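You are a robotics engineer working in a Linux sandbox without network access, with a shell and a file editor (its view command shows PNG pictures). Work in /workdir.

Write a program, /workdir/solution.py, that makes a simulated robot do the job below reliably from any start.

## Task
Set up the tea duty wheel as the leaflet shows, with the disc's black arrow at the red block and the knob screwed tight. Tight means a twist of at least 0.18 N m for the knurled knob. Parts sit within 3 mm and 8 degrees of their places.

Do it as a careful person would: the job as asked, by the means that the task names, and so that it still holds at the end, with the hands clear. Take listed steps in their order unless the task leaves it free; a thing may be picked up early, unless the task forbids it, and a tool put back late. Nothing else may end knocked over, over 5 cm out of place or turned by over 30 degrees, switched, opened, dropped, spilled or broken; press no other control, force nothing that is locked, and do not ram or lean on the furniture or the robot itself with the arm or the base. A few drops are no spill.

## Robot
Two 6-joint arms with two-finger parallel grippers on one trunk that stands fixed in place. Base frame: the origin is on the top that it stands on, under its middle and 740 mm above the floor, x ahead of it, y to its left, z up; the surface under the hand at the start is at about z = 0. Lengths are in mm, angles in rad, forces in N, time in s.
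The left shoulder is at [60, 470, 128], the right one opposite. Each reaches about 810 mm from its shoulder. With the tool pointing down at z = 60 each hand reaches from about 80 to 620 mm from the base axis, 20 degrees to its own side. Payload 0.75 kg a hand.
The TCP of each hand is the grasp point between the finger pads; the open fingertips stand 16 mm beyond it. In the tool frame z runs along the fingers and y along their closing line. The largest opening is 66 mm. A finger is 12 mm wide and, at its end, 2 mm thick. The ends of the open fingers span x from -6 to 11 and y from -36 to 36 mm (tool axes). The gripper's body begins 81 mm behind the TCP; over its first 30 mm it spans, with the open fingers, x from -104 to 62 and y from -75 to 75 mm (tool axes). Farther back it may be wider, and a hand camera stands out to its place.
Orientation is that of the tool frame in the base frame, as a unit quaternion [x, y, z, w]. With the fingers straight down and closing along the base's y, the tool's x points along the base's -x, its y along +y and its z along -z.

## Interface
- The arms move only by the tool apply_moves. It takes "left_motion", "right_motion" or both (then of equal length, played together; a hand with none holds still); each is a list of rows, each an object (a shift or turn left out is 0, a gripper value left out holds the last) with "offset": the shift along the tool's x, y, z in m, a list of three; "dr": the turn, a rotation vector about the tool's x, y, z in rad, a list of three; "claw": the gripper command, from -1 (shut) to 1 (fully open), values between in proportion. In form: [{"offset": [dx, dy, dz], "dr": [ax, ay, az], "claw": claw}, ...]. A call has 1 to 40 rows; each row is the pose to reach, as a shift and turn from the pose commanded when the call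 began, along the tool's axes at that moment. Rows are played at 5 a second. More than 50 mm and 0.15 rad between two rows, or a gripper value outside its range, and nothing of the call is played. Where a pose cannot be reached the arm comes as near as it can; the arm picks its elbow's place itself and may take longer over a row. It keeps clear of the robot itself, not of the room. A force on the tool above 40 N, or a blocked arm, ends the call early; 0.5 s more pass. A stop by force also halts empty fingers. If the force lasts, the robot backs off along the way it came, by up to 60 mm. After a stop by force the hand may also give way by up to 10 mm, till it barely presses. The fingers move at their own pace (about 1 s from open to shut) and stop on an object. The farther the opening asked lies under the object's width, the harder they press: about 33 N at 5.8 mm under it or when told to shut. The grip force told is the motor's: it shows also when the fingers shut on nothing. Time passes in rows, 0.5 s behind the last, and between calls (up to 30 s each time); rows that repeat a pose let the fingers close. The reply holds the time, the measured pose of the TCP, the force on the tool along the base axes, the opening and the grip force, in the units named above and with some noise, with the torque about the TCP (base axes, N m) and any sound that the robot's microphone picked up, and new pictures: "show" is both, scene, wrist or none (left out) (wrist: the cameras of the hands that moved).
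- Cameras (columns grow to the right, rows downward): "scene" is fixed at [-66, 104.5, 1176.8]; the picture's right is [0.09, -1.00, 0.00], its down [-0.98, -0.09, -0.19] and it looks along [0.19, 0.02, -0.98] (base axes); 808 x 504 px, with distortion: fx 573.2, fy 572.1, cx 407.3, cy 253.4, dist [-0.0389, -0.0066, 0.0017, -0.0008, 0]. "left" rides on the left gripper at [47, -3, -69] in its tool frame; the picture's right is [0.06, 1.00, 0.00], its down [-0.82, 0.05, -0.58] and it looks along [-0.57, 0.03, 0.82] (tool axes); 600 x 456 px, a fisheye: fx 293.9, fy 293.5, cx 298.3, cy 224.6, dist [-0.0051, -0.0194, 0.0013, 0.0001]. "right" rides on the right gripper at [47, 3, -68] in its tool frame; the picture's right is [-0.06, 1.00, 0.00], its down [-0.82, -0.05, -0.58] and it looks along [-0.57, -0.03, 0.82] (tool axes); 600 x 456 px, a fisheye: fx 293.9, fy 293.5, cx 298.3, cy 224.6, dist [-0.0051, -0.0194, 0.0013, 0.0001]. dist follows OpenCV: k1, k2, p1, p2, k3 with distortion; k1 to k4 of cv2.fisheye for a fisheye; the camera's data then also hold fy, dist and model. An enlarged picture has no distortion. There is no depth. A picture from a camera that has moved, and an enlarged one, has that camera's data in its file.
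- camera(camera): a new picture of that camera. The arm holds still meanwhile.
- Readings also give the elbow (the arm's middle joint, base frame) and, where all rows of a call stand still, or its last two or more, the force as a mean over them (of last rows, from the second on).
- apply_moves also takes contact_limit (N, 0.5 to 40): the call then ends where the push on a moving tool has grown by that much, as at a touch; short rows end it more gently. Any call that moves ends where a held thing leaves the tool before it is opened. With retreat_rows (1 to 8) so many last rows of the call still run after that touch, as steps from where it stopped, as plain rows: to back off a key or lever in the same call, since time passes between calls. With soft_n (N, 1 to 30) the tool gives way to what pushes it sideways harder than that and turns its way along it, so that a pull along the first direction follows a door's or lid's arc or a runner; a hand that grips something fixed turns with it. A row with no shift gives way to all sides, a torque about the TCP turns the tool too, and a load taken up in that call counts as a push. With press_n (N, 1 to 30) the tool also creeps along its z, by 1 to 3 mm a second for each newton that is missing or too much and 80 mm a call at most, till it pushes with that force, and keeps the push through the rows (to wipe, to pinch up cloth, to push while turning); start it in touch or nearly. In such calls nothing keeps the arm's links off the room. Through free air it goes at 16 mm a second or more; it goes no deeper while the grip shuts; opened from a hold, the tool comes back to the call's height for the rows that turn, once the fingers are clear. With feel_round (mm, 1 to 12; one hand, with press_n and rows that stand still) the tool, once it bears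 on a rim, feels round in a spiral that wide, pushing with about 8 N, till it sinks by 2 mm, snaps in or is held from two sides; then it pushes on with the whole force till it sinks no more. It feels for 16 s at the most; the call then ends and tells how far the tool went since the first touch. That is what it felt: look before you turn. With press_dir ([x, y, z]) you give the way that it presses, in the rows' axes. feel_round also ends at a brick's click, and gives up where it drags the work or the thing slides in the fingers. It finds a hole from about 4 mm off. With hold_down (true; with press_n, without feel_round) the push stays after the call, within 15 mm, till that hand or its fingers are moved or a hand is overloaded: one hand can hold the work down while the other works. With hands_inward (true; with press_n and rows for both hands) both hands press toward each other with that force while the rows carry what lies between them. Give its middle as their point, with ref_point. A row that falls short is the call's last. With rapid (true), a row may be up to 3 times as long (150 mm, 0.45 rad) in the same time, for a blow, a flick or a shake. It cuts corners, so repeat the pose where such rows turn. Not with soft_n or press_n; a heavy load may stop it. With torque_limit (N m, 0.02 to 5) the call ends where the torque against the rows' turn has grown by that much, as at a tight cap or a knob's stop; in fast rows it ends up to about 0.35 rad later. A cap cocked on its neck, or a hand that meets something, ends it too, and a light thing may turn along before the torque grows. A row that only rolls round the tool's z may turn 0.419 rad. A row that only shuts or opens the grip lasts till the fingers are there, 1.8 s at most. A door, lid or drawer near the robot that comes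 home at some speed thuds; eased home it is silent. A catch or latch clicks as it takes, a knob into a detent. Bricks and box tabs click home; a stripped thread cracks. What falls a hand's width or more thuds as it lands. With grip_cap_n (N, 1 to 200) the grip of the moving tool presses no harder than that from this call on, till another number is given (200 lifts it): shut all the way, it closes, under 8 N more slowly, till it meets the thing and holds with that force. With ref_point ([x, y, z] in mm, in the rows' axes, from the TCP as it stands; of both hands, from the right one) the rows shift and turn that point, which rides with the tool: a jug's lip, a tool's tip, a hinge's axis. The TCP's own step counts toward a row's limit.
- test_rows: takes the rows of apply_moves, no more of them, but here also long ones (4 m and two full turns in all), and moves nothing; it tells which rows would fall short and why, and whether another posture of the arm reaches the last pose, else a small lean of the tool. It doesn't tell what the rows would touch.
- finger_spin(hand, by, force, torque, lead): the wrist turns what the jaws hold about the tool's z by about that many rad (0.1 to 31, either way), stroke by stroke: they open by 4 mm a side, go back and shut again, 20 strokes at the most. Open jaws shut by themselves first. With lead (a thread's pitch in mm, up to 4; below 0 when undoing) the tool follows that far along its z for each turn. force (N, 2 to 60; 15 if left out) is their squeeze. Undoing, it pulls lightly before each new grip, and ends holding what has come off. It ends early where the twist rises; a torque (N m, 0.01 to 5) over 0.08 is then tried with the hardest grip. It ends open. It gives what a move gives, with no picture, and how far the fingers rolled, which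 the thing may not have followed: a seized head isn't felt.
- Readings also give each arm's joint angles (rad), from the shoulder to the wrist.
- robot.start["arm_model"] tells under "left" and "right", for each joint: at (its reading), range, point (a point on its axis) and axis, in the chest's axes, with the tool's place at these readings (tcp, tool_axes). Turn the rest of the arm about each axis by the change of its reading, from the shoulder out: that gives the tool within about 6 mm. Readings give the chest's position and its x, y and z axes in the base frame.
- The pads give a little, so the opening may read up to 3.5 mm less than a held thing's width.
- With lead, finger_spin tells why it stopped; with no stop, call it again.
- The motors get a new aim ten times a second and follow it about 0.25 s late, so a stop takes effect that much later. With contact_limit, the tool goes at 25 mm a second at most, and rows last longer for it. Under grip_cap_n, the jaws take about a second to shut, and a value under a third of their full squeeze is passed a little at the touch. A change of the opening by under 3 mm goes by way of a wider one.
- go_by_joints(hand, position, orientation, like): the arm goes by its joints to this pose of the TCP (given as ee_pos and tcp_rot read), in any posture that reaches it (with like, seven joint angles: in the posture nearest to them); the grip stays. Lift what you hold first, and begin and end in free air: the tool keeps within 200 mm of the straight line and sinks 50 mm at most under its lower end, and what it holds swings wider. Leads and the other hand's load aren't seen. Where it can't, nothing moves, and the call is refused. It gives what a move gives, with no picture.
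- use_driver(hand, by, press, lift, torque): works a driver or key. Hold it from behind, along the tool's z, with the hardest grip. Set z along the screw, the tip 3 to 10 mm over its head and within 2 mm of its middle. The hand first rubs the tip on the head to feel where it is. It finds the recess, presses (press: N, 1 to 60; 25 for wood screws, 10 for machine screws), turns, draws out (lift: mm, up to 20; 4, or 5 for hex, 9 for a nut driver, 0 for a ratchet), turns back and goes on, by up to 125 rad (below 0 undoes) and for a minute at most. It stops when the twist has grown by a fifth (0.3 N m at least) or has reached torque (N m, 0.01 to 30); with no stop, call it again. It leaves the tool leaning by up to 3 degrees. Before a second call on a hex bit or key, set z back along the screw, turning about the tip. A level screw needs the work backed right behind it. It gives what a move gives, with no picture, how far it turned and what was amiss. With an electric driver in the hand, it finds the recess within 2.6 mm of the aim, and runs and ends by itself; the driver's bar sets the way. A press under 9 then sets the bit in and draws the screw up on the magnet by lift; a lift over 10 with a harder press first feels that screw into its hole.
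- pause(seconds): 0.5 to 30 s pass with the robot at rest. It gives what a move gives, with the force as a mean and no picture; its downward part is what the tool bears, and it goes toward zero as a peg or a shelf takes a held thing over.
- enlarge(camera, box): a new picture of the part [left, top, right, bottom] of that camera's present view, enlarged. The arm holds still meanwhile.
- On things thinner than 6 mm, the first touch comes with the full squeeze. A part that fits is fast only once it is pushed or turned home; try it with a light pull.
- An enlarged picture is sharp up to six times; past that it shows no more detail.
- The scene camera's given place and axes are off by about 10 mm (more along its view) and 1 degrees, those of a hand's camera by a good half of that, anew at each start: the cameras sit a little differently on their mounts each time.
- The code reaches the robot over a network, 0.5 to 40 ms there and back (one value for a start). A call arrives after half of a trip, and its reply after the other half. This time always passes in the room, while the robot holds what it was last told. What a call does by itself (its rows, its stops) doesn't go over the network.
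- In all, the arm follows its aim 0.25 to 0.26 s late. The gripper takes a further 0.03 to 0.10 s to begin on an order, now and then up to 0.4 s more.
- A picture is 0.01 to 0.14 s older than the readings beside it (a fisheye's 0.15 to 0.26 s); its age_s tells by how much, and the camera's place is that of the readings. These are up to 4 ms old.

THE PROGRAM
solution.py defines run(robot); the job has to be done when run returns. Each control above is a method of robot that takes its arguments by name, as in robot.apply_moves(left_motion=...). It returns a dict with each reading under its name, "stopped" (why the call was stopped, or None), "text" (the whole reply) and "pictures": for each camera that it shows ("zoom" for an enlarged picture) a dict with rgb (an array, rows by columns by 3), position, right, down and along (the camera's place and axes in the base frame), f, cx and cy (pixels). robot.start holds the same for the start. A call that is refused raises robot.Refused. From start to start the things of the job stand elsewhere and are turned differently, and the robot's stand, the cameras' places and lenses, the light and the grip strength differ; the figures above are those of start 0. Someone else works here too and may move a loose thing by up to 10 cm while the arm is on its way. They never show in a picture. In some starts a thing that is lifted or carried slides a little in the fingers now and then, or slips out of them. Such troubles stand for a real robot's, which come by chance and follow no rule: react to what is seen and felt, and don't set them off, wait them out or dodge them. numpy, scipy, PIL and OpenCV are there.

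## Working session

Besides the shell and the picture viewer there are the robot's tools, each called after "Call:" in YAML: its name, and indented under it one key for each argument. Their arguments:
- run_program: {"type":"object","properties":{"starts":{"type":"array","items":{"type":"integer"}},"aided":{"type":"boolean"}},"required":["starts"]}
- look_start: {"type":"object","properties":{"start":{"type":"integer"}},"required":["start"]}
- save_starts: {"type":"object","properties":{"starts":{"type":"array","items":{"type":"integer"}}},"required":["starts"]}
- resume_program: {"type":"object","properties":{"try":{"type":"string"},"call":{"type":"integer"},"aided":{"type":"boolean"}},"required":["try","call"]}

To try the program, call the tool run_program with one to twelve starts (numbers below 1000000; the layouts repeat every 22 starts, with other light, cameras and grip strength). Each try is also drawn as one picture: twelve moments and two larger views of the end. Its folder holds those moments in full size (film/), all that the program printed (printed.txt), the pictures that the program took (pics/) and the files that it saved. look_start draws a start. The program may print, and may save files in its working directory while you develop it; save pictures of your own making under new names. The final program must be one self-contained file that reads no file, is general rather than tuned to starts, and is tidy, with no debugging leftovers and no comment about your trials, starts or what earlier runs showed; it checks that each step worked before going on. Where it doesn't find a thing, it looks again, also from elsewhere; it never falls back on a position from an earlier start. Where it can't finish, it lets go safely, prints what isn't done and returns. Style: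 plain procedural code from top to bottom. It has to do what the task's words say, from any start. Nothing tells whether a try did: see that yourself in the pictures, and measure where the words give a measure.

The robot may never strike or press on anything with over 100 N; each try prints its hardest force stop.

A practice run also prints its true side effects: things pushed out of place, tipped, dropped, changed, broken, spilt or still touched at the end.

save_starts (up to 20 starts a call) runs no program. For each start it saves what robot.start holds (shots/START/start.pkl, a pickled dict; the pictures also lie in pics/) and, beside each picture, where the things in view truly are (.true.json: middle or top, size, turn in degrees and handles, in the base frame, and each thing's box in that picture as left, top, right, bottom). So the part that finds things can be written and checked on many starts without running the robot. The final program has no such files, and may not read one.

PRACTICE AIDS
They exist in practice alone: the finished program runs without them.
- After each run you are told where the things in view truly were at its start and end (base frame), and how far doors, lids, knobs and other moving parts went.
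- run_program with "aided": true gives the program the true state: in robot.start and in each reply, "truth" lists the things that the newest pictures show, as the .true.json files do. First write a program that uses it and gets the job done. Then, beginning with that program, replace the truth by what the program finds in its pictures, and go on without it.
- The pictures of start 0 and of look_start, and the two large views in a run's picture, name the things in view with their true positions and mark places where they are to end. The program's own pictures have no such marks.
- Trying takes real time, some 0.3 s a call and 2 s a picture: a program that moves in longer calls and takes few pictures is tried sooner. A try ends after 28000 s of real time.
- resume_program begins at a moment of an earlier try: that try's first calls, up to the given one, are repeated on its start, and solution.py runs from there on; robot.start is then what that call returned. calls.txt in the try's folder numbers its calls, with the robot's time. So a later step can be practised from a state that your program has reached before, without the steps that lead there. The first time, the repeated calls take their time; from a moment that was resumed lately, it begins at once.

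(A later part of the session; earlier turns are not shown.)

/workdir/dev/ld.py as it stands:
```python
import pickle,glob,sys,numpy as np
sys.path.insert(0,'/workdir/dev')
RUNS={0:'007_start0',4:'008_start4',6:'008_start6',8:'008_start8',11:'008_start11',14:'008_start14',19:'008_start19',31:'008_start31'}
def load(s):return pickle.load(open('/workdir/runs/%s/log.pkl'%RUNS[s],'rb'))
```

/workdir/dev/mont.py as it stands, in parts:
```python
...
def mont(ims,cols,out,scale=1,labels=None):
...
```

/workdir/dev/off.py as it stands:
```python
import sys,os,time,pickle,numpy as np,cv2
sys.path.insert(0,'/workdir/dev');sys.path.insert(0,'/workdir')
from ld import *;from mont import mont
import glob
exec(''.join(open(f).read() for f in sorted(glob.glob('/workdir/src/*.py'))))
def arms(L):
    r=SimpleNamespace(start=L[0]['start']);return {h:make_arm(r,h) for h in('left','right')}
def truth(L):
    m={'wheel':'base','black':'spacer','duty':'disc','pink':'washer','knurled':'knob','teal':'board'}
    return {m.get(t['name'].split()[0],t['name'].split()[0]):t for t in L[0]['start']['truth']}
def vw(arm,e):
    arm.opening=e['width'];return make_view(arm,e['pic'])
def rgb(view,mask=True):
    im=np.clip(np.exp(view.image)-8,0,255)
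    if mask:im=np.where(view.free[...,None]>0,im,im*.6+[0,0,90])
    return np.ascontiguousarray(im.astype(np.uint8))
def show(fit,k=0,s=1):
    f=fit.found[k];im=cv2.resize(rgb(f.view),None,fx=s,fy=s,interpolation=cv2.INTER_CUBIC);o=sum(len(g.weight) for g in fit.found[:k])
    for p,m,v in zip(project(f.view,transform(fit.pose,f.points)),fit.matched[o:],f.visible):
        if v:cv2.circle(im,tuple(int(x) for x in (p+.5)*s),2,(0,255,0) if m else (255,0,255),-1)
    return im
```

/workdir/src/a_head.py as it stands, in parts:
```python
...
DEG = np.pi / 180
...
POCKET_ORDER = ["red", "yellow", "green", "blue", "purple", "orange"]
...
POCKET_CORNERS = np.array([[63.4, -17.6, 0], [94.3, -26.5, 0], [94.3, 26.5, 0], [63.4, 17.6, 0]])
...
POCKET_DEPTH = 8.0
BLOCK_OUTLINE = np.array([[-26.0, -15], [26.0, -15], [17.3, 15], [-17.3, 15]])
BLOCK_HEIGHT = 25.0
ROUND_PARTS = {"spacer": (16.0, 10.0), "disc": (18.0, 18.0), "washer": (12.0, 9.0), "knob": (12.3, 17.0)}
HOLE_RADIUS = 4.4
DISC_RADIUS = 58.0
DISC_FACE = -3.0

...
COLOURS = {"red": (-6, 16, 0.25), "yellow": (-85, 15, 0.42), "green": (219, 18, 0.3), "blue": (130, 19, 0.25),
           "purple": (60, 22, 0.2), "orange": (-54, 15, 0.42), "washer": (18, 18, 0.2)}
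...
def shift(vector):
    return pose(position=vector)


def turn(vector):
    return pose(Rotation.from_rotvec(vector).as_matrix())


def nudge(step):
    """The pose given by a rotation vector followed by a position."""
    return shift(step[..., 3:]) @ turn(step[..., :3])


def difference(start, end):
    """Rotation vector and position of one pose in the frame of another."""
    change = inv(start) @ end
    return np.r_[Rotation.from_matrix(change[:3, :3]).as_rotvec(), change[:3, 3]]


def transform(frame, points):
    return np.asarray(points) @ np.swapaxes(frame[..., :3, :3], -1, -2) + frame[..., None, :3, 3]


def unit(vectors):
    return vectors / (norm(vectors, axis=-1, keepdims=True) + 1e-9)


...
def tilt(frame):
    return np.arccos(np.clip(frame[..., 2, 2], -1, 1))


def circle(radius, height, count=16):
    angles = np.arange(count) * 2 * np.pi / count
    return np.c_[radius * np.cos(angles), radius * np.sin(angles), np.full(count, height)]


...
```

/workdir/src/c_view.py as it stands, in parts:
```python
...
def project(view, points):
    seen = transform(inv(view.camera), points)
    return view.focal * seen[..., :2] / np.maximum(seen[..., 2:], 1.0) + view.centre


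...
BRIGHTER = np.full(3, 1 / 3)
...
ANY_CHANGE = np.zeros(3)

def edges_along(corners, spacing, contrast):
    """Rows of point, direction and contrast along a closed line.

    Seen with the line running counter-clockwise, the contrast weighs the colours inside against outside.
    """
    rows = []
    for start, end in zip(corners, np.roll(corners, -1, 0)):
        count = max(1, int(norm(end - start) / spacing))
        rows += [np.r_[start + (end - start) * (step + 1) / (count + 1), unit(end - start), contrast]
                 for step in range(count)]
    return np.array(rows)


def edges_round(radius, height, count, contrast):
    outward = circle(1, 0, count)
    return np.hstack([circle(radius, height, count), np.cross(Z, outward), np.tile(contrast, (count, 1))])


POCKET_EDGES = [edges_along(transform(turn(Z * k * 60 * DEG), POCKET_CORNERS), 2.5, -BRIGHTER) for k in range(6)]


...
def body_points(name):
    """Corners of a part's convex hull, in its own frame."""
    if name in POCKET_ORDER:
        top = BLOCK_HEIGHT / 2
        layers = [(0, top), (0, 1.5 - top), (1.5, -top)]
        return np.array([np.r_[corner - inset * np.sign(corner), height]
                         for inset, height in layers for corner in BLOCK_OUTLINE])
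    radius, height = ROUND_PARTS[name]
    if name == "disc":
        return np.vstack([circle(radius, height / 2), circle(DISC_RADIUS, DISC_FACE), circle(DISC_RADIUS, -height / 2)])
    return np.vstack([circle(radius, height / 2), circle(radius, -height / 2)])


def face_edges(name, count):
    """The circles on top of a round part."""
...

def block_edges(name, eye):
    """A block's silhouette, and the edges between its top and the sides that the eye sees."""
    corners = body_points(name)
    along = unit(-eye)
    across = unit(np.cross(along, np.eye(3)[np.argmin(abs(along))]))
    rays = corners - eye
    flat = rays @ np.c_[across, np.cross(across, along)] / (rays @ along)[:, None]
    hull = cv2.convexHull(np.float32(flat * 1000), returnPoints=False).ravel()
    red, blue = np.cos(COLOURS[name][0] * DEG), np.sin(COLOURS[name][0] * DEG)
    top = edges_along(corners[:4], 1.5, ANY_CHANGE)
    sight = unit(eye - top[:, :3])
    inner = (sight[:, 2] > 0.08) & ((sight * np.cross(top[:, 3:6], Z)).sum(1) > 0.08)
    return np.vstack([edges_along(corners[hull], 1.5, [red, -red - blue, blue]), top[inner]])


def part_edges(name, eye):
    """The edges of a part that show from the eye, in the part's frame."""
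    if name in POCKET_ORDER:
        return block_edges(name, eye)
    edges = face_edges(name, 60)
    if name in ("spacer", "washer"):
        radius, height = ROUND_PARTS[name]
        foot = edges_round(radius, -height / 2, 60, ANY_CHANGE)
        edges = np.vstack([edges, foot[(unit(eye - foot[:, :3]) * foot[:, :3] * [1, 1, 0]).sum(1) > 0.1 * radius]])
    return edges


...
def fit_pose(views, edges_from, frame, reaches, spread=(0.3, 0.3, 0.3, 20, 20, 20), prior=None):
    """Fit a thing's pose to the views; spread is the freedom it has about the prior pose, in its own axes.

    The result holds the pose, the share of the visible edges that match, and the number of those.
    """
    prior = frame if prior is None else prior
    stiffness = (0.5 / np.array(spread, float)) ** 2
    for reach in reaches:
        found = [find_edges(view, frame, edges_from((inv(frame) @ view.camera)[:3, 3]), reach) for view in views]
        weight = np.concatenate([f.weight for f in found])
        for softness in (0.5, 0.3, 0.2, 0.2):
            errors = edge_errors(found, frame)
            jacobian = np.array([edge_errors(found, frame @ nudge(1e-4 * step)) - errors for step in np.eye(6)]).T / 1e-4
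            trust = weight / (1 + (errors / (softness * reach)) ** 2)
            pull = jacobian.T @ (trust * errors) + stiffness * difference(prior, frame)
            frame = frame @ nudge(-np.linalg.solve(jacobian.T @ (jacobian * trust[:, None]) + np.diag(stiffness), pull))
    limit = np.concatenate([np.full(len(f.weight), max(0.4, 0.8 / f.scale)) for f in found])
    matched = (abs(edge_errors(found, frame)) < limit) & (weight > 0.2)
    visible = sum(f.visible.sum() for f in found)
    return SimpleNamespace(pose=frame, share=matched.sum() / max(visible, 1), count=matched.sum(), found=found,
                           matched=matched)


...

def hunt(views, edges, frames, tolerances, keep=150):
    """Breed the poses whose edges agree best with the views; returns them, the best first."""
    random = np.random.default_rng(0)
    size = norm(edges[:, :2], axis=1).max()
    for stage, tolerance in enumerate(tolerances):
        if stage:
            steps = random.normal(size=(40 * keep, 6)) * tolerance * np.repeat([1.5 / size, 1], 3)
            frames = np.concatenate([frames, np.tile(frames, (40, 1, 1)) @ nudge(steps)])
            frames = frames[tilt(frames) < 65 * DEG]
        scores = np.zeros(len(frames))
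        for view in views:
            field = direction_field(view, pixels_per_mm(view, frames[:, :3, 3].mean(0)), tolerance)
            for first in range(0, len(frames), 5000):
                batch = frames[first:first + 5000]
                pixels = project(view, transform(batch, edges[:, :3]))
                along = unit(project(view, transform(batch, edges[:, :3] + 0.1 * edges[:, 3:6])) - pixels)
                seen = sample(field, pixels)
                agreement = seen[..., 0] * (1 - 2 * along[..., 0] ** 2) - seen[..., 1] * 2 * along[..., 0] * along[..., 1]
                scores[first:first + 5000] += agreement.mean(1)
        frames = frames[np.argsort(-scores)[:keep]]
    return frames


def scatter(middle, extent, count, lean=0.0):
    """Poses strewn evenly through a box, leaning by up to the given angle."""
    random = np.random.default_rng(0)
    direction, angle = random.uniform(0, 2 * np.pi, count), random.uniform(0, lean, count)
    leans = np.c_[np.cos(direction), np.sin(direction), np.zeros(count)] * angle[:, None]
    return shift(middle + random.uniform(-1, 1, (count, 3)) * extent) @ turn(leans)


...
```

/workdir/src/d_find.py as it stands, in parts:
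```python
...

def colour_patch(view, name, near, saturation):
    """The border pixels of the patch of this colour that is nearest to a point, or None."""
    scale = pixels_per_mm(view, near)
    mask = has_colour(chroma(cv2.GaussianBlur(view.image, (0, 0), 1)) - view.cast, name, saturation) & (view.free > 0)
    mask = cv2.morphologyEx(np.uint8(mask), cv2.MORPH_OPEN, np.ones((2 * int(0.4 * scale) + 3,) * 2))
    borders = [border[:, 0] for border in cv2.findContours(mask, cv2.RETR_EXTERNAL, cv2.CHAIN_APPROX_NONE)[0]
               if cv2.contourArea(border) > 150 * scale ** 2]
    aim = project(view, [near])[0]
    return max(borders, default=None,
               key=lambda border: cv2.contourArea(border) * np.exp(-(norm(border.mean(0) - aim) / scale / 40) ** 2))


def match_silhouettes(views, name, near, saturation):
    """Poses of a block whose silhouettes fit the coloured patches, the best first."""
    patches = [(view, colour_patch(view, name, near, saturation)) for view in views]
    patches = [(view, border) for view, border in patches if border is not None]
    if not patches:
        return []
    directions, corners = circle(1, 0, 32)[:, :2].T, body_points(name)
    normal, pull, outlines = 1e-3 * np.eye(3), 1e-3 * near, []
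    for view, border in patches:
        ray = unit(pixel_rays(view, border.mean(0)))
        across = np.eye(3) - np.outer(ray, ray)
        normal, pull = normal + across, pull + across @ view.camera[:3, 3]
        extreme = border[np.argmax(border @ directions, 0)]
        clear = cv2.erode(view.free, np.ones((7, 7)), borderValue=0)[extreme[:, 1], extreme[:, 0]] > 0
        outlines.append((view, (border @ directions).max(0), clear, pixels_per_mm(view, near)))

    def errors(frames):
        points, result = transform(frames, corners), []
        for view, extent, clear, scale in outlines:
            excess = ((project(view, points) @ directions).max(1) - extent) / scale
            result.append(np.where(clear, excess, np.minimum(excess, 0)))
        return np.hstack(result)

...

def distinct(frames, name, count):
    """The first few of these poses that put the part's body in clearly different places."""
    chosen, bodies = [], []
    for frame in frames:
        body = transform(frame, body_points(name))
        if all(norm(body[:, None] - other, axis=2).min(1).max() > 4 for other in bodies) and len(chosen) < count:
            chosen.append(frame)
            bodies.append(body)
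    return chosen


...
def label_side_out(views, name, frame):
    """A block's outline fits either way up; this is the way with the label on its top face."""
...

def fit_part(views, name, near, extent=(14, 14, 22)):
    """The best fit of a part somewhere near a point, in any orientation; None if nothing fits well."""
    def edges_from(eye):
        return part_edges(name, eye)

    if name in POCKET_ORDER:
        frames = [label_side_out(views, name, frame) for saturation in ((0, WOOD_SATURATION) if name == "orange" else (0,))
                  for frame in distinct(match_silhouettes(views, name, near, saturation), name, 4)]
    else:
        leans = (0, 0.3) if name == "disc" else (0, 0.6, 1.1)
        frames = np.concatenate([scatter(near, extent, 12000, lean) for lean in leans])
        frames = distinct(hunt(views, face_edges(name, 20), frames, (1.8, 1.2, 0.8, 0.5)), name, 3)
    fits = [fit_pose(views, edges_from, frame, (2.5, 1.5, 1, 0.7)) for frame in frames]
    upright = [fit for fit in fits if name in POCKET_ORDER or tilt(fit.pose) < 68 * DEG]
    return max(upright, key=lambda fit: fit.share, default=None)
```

View /workdir/pics/m.png

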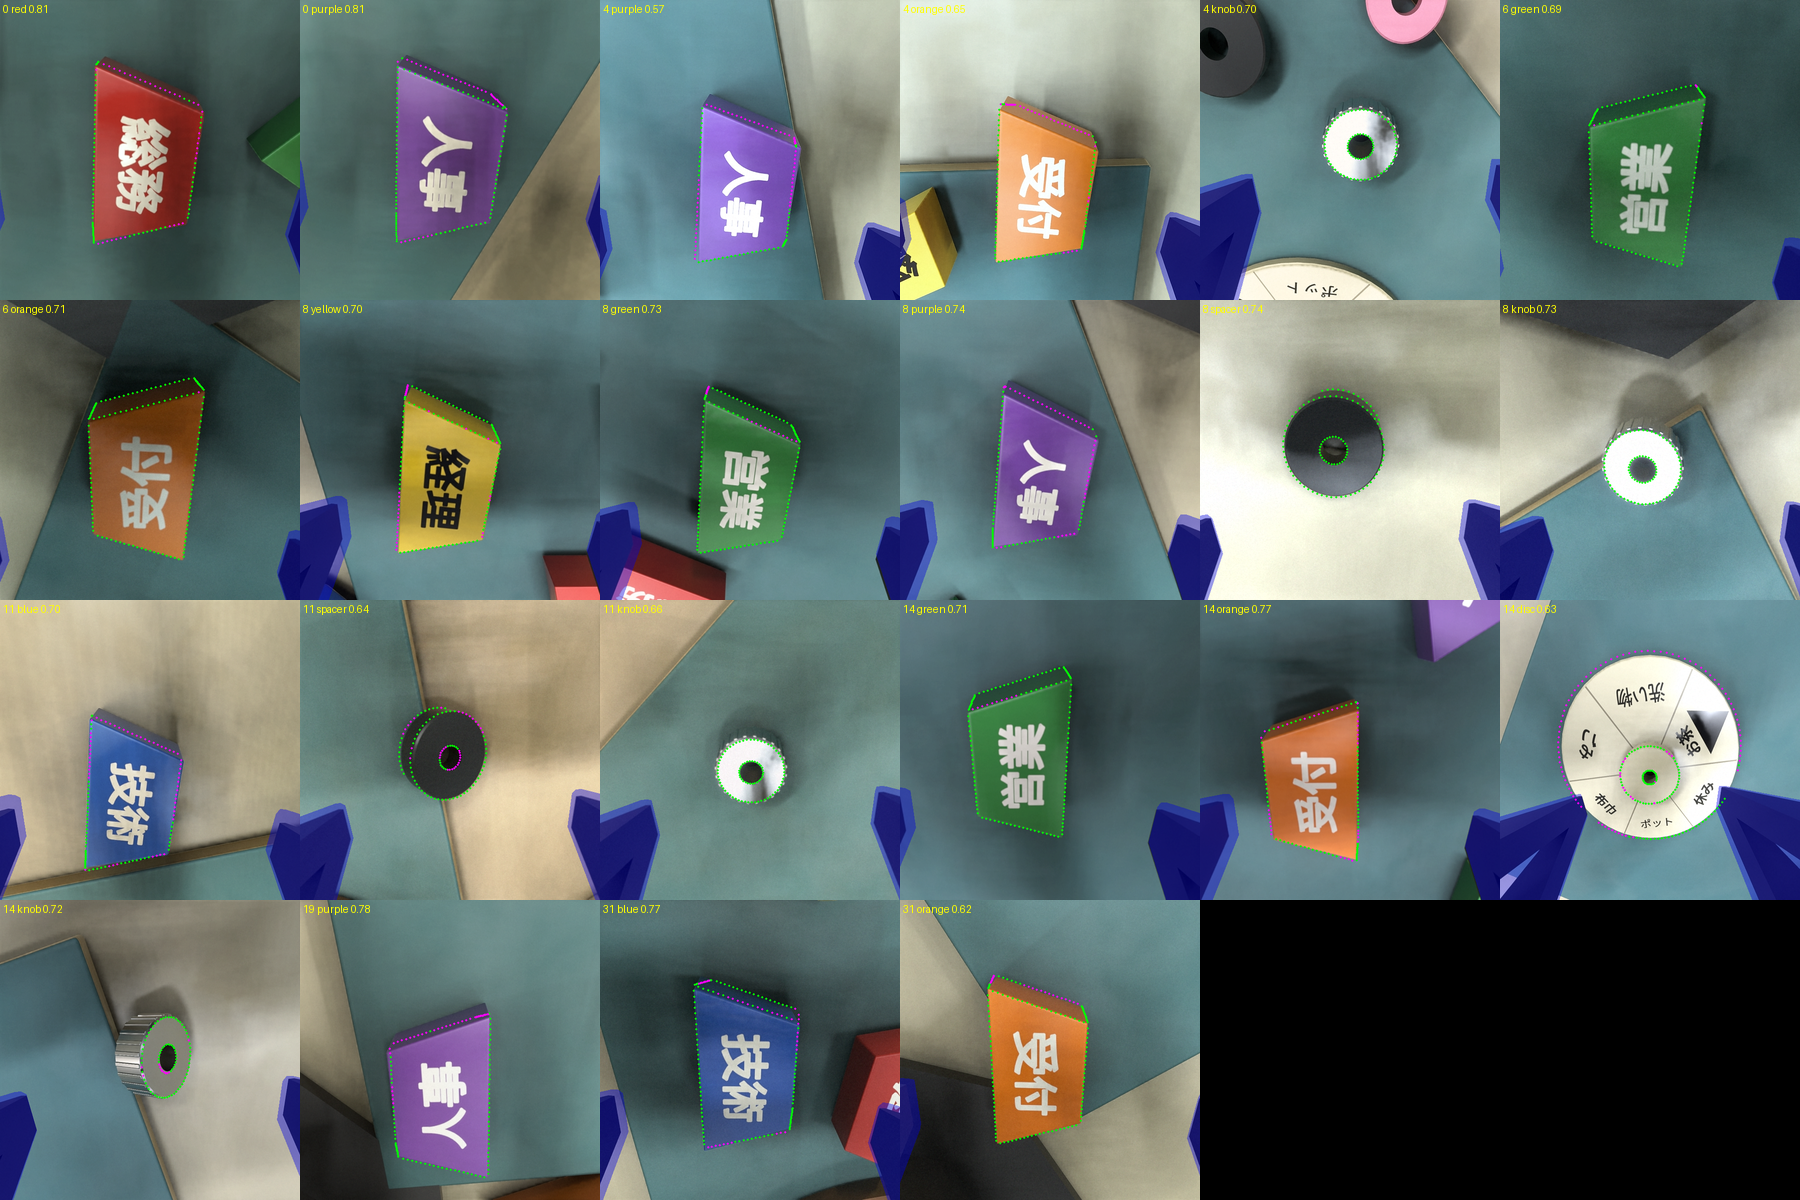

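```bash
cd /workdir; python3 - <<'E'
s=open('src/a_head.py').read()
s=s.replace('''BLOCK_OUTLINE = np.array([[-26.0, -15], [26.0, -15], [17.3, 15], [-17.3, 15]])
BLOCK_HEIGHT = 25.0
''','''BLOCK_HEIGHT = 25.0
BLOCK_CORNERS = np.array([[x, y, z] for z in (12.5, -11.2) for x, y in [(-26, -15), (26, -15), (17.3, 15), (-17.3, 15)]])
BLOCK_FACES = np.array([[0, 1, 2, 3], [7, 6, 5, 4], [1, 0, 4, 5], [2, 1, 5, 6], [3, 2, 6, 7], [0, 3, 7, 4]])
BLOCK_NORMALS = np.array([Z, -Z, -Y, [0.96, 0.28, 0], Y, [-0.96, 0.28, 0]])
''')
open('src/a_head.py','w').write(s)
s=open('src/c_view.py').read()
a=s.index('def edges_along');b=s.index('def edges_round')
s=s[:a]+'''def edges_between(start, end, spacing, contrast):
    """Rows of point, direction and contrast along a line.

    The contrast weighs the colour channels on the line's left against those on its right.
    """
    steps = np.linspace(0, 1, int(norm(end - start) / spacing) + 2)[1:-1]
    return np.array([np.r_[start + (end - start) * step, unit(end - start), contrast] for step in steps])


'''+s[b:]
s=s.replace('''POCKET_EDGES = [edges_along(transform(turn(Z * k * 60 * DEG), POCKET_CORNERS), 2.5, -BRIGHTER) for k in range(6)]
''','''def pocket_edges(index):
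    corners = transform(turn(Z * index * 60 * DEG), POCKET_CORNERS)
    return np.vstack([edges_between(corners[k - 1], corners[k], 2.5, -BRIGHTER) for k in range(4)])


POCKET_EDGES = [pocket_edges(index) for index in range(6)]
''')
s=s.replace('''        top = BLOCK_HEIGHT / 2
        layers = [(0, top), (0, 1.5 - top), (1.5, -top)]
        return np.array([np.r_[corner - inset * np.sign(corner), height]
                         for inset, height in layers for corner in BLOCK_OUTLINE])
''','''        return BLOCK_CORNERS
''')
a=s.index('def block_edges');b=s.index('def part_edges')
s=s[:a]+'''def block_edges(name, eye):
    """The edges of the faces that the eye sees; on the silhouette the block's colour must end."""
    facing = (unit(eye - BLOCK_CORNERS[BLOCK_FACES].mean(1)) * BLOCK_NORMALS).sum(1)
    sides = {(face[k - 1], face[k]) for face in BLOCK_FACES[facing > 0.03] for k in range(4)}
    red, blue = np.cos(COLOURS[name][0] * DEG), np.sin(COLOURS[name][0] * DEG)
    return np.vstack([edges_between(BLOCK_CORNERS[a], BLOCK_CORNERS[b], 1.5, ANY_CHANGE if (b, a) in sides else [red, -red - blue, blue])
                      for a, b in sorted(sides) if a < b or (b, a) not in sides])


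'''+s[b:]
open('src/c_view.py','w').write(s)
s=open('src/d_find.py').read()
s=s.replace('''    directions, corners = circle(1, 0, 32)[:, :2].T, body_points(name)
''','''    directions = circle(1, 0, 32)[:, :2].T
''')
s=s.replace('''        points, result = transform(frames, corners), []
        for view, extent, clear, scale in outlines:
            excess = ((project(view, points) @ directions).max(1) - extent) / scale
            result.append(np.where(clear, excess, np.minimum(excess, 0)))
''','''        """A patch lies within the silhouette and covers at least the upper face: shaded sides may lose their colour."""
        upper = BLOCK_FACES[np.argmax(frames[:, 2, :3] @ BLOCK_NORMALS.T, 1)]
        points, result = transform(frames, BLOCK_CORNERS), []
        for view, extent, clear, scale in outlines:
            excess = (project(view, points) @ directions - extent) / scale
            whole, face = excess.max(1), np.take_along_axis(excess, upper[..., None], 1).max(1)
            result.append(np.minimum(whole, 0) + clear * (np.maximum(face, 0) + 0.15 * np.maximum(whole, 0)))
''')
open('src/d_find.py','w').write(s)
E
./py /tmp/t4.py
```

```text
4 yellow [-2.4 -1.6  3.4] tilt 30.3 0 yaw 4.5 sh 0.48 171 0.4 0.5458333333333333
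4 orange [-5.9 -0.9 -1.5] tilt 74.9 0 yaw 21.3 sh 0.40 119 0.7 0.12916666666666668
4 knob [3.9 0.6 0.9] tilt 0.7 0 yaw  sh 0.70 126 1.1 
6 green [ 3.9 -3.  -1.4] tilt 1.6 0 yaw -0.9 sh 0.69 202 0.4 0.23333333333333334
6 orange [ 4.6 -1.  -0.1] tilt 0.4 0 yaw -0.5 sh 0.70 207 0.5 0.16666666666666666
8 yellow [-0.8 -1.   0.6] tilt 13.6 0 yaw 0.7 sh 0.72 187 0.2 0.4125
8 green [ 0.2 -1.4  1.1] tilt 11.8 0 yaw -0.0 sh 0.81 210 0.3 0.2625
8 purple [ 2.1 -2.  -1.2] tilt 13.8 0 yaw -0.2 sh 0.75 194 0.6 0.37916666666666665
8 spacer [ 4.  -0.8  1.6] tilt 1.8 0 yaw  sh 0.74 145 1.2 
8 knob [ 4.2 -0.1  1.7] tilt 0.3 0 yaw  sh 0.73 131 1.0 
11 yellow [ 1.9  6.4 15.6] tilt 81.0 0 yaw -115.0 sh 0.35 112 0.3 None
11 blue [ 2.8 -4.4 -3.6] tilt 13.2 0 yaw 1.2 sh 0.62 152 0.2 0.275
11 spacer [ 1.8 -0.8  0.2] tilt 30.8 33 yaw  sh 0.64 145 1.0 
11 knob [2.9 1.1 0.3] tilt 1.7 0 yaw  sh 0.66 118 1.0 
14 yellow [-1.1  0.5  0.2] tilt 17.6 19 yaw 0.2 sh 0.73 236 0.3 0.5375
14 green [ 0.   1.5 -3.1] tilt 0.4 0 yaw 0.1 sh 0.69 202 0.3 0.30416666666666664
14 disc [0.8 0.2 0.9] tilt 0.6 0 yaw  sh 0.63 256 2.3 
14 knob [ 1.2 -0.8  4. ] tilt 51.8 51 yaw  sh 0.72 130 1.2 
31 blue [ 0.2 -2.5 -0.8] tilt 1.2 0 yaw -0.2 sh 0.73 216 0.3 0.3625
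31 orange [ 0.7 -0.2 -5.9] tilt 2.0 0 yaw -1.1 sh 0.61 180 0.6 0.30416666666666664
```

```bash
cd /workdir; cat > /tmp/t6.py <<'E'
from off import *
C=pickle.load(open('dev/cal.pkl','rb'));ims=[]
for s,n in [(4,'yellow'),(4,'orange'),(11,'yellow'),(11,'blue'),(8,'green'),(8,'purple')]:
    L=load(s);a=arms(L)['left'];a.offsets,a.mount,b=C[s,'left'];a.calibrated=True;T=truth(L)
    P={e['tag']:e for e in L if e['kind']=='pic' and e['h']=='left'}
    for t in('zoom','far'):
        v=vw(a,P[n+' '+t]);c=np.array(T[n]['centre']);bd=colour_patch(v,n,c,0);im=rgb(v)
        if bd is not None:im[bd[:,1],bd[:,0]]=(255,0,255)
        if t=='far':p=project(v,[c])[0].astype(int);im=cv2.resize(im[max(0,p[1]-100):p[1]+100,p[0]-100:p[0]+100],(600,600))
        ims.append(im)
mont(ims,6,'pics/m.png',.5)
E
./py /tmp/t6.py
```

```text
(no output)
```

View /workdir/pics/m.png

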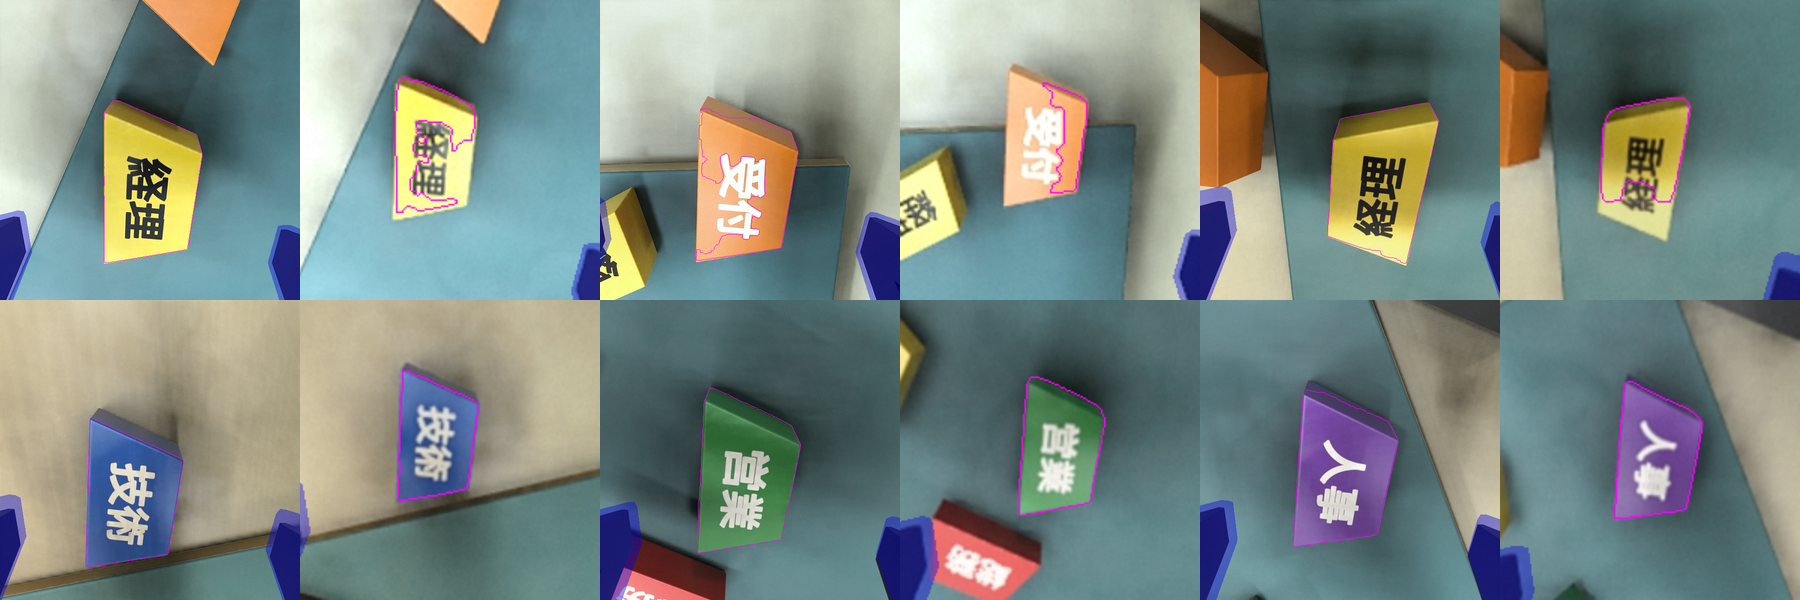

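```bash
cd /workdir; python3 - <<'E'
s=open('src/c_view.py').read()
s=s.replace('def hunt(views, edges, frames, tolerances, keep=150):','def hunt(views, edges, frames, tolerances, up=Z, keep=150):')
s=s.replace('frames = frames[tilt(frames) < 65 * DEG]','frames = frames[frames[:, 2, :3] @ up > 0.4]')
s=s.replace('''    """Poses strewn evenly through a box, leaning by up to the given angle."""''','''    """Poses strewn evenly through a box, turned any way about the vertical and leaning by up to the given angle."""''')
s=s.replace('''    return shift(middle + random.uniform(-1, 1, (count, 3)) * extent) @ turn(leans)
''','''    spins = np.outer(random.uniform(0, 2 * np.pi, count), Z)
    return shift(middle + random.uniform(-1, 1, (count, 3)) * extent) @ turn(leans) @ turn(spins)
''')
s=s.replace('''    return SimpleNamespace(pose=frame, share=matched.sum() / max(visible, 1), count=matched.sum(), found=found,
                           matched=matched)''','''    return SimpleNamespace(pose=frame, share=matched.sum() / max(visible, 1), count=matched.sum(), found=found,
                           matched=matched, score=matched.sum() - visible / 3)''')
s=s.replace('''def difference(start''','''def difference(start''')
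open('src/c_view.py','w').write(s)
s=open('src/a_head.py').read()
s=s.replace('''def nudge(step):''','''def align(start, end):
    """The shortest turn that takes one direction to another."""
    axis = np.cross(start, end)
    return turn(unit(axis) * np.arctan2(norm(axis), start @ end))


def nudge(step):''')
open('src/a_head.py','w').write(s)
s=open('src/d_find.py').read()
a=s.index('def colour_patch');b=s.index('def distinct')
s=s[:a]+s[b:]
a=s.index('def fit_part')
s=s[:a]+'''def fit_part(views, name, near, extent=(12, 12, 20)):
    """The best fit of a part that lies near a point, whichever face is up; None if nothing fits well."""
    best = None
    for face in (0, 2, 4, 3) if name in POCKET_ORDER else (0,):
        up = BLOCK_NORMALS[face]
        if name in POCKET_ORDER:
            corners = BLOCK_CORNERS[BLOCK_FACES[face]]
            edges = np.vstack([edges_between(corners[k - 1], corners[k], 4, ANY_CHANGE) for k in range(4)])
        else:
            edges = face_edges(name, 20)
        frames = np.concatenate([scatter(near, extent, 15000, lean) for lean in (0, 0.5, 1.0)]) @ align(up, Z)
        for frame in distinct(hunt(views, edges, frames, (2.2, 1.5, 1.0, 0.6), up), name, 3):
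            if name in POCKET_ORDER:
                frame = label_side_out(views, name, frame)
            fit = fit_pose(views, lambda eye: part_edges(name, eye), frame, (2, 1.4, 1, 0.7))
            if best is None or fit.score > best.score:
                best = fit
        if best.share > 0.68:
            break
    return best


'''
open('src/d_find.py','w').write(s)
E
./py /tmp/t4.py
```

```text
4 knob [4.  0.7 0.7] tilt 0.7 0 yaw  sh 0.71 128 1.3 
6 green [ 3.9 -3.  -1.4] tilt 1.6 0 yaw -0.9 sh 0.69 204 1.1 0.23333333333333334
6 purple [ 4.  -1.3  1.7] tilt 10.2 0 yaw -1.3 sh 0.70 136 1.1 0.30416666666666664
6 orange [ 4.7 -1.  -0.1] tilt 0.2 0 yaw -0.5 sh 0.71 210 1.1 0.16666666666666666
8 yellow [0.1 0.2 1.4] tilt 3.1 0 yaw -0.9 sh 0.73 216 1.5 0.4625
8 green [-0.1 -0.3  1.2] tilt 4.4 0 yaw -0.4 sh 0.83 285 1.3 0.22083333333333333
8 purple [ 1.2 -0.5  0.3] tilt 1.3 0 yaw -0.6 sh 0.71 209 1.2 0.4125
8 spacer [ 4.  -0.8  1.6] tilt 1.9 0 yaw  sh 0.73 144 1.1 
8 knob [ 4.3 -0.1  1.6] tilt 0.3 0 yaw  sh 0.73 131 1.2 
11 blue [13.7  8.4  0.1] tilt 29.3 0 yaw 101.4 sh 0.33 97 7.0 0.30416666666666664
11 spacer [ 1.8 -0.6 -0.3] tilt 31.7 33 yaw  sh 0.65 147 1.5 
11 knob [-0.4 -2.1  9.3] tilt 5.9 0 yaw  sh 0.62 111 1.6 
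14 yellow [-1.1  0.4  0.1] tilt 17.8 19 yaw 0.1 sh 0.72 233 1.7 0.5333333333333333
14 green [ 0.1  1.5 -3.1] tilt 0.2 0 yaw 0.1 sh 0.70 206 1.7 0.30833333333333335
14 disc [0.8 0.2 1.1] tilt 0.7 0 yaw  sh 0.59 242 2.2 
14 knob [ 1.2 -0.8  4.2] tilt 51.6 51 yaw  sh 0.71 127 1.5 
31 blue [ 0.2 -2.5 -0.8] tilt 1.2 0 yaw -0.2 sh 0.74 217 1.5 0.3625
31 orange [ 0.8 -0.3 -5.6] tilt 2.2 0 yaw -1.1 sh 0.63 185 6.4 0.3
```

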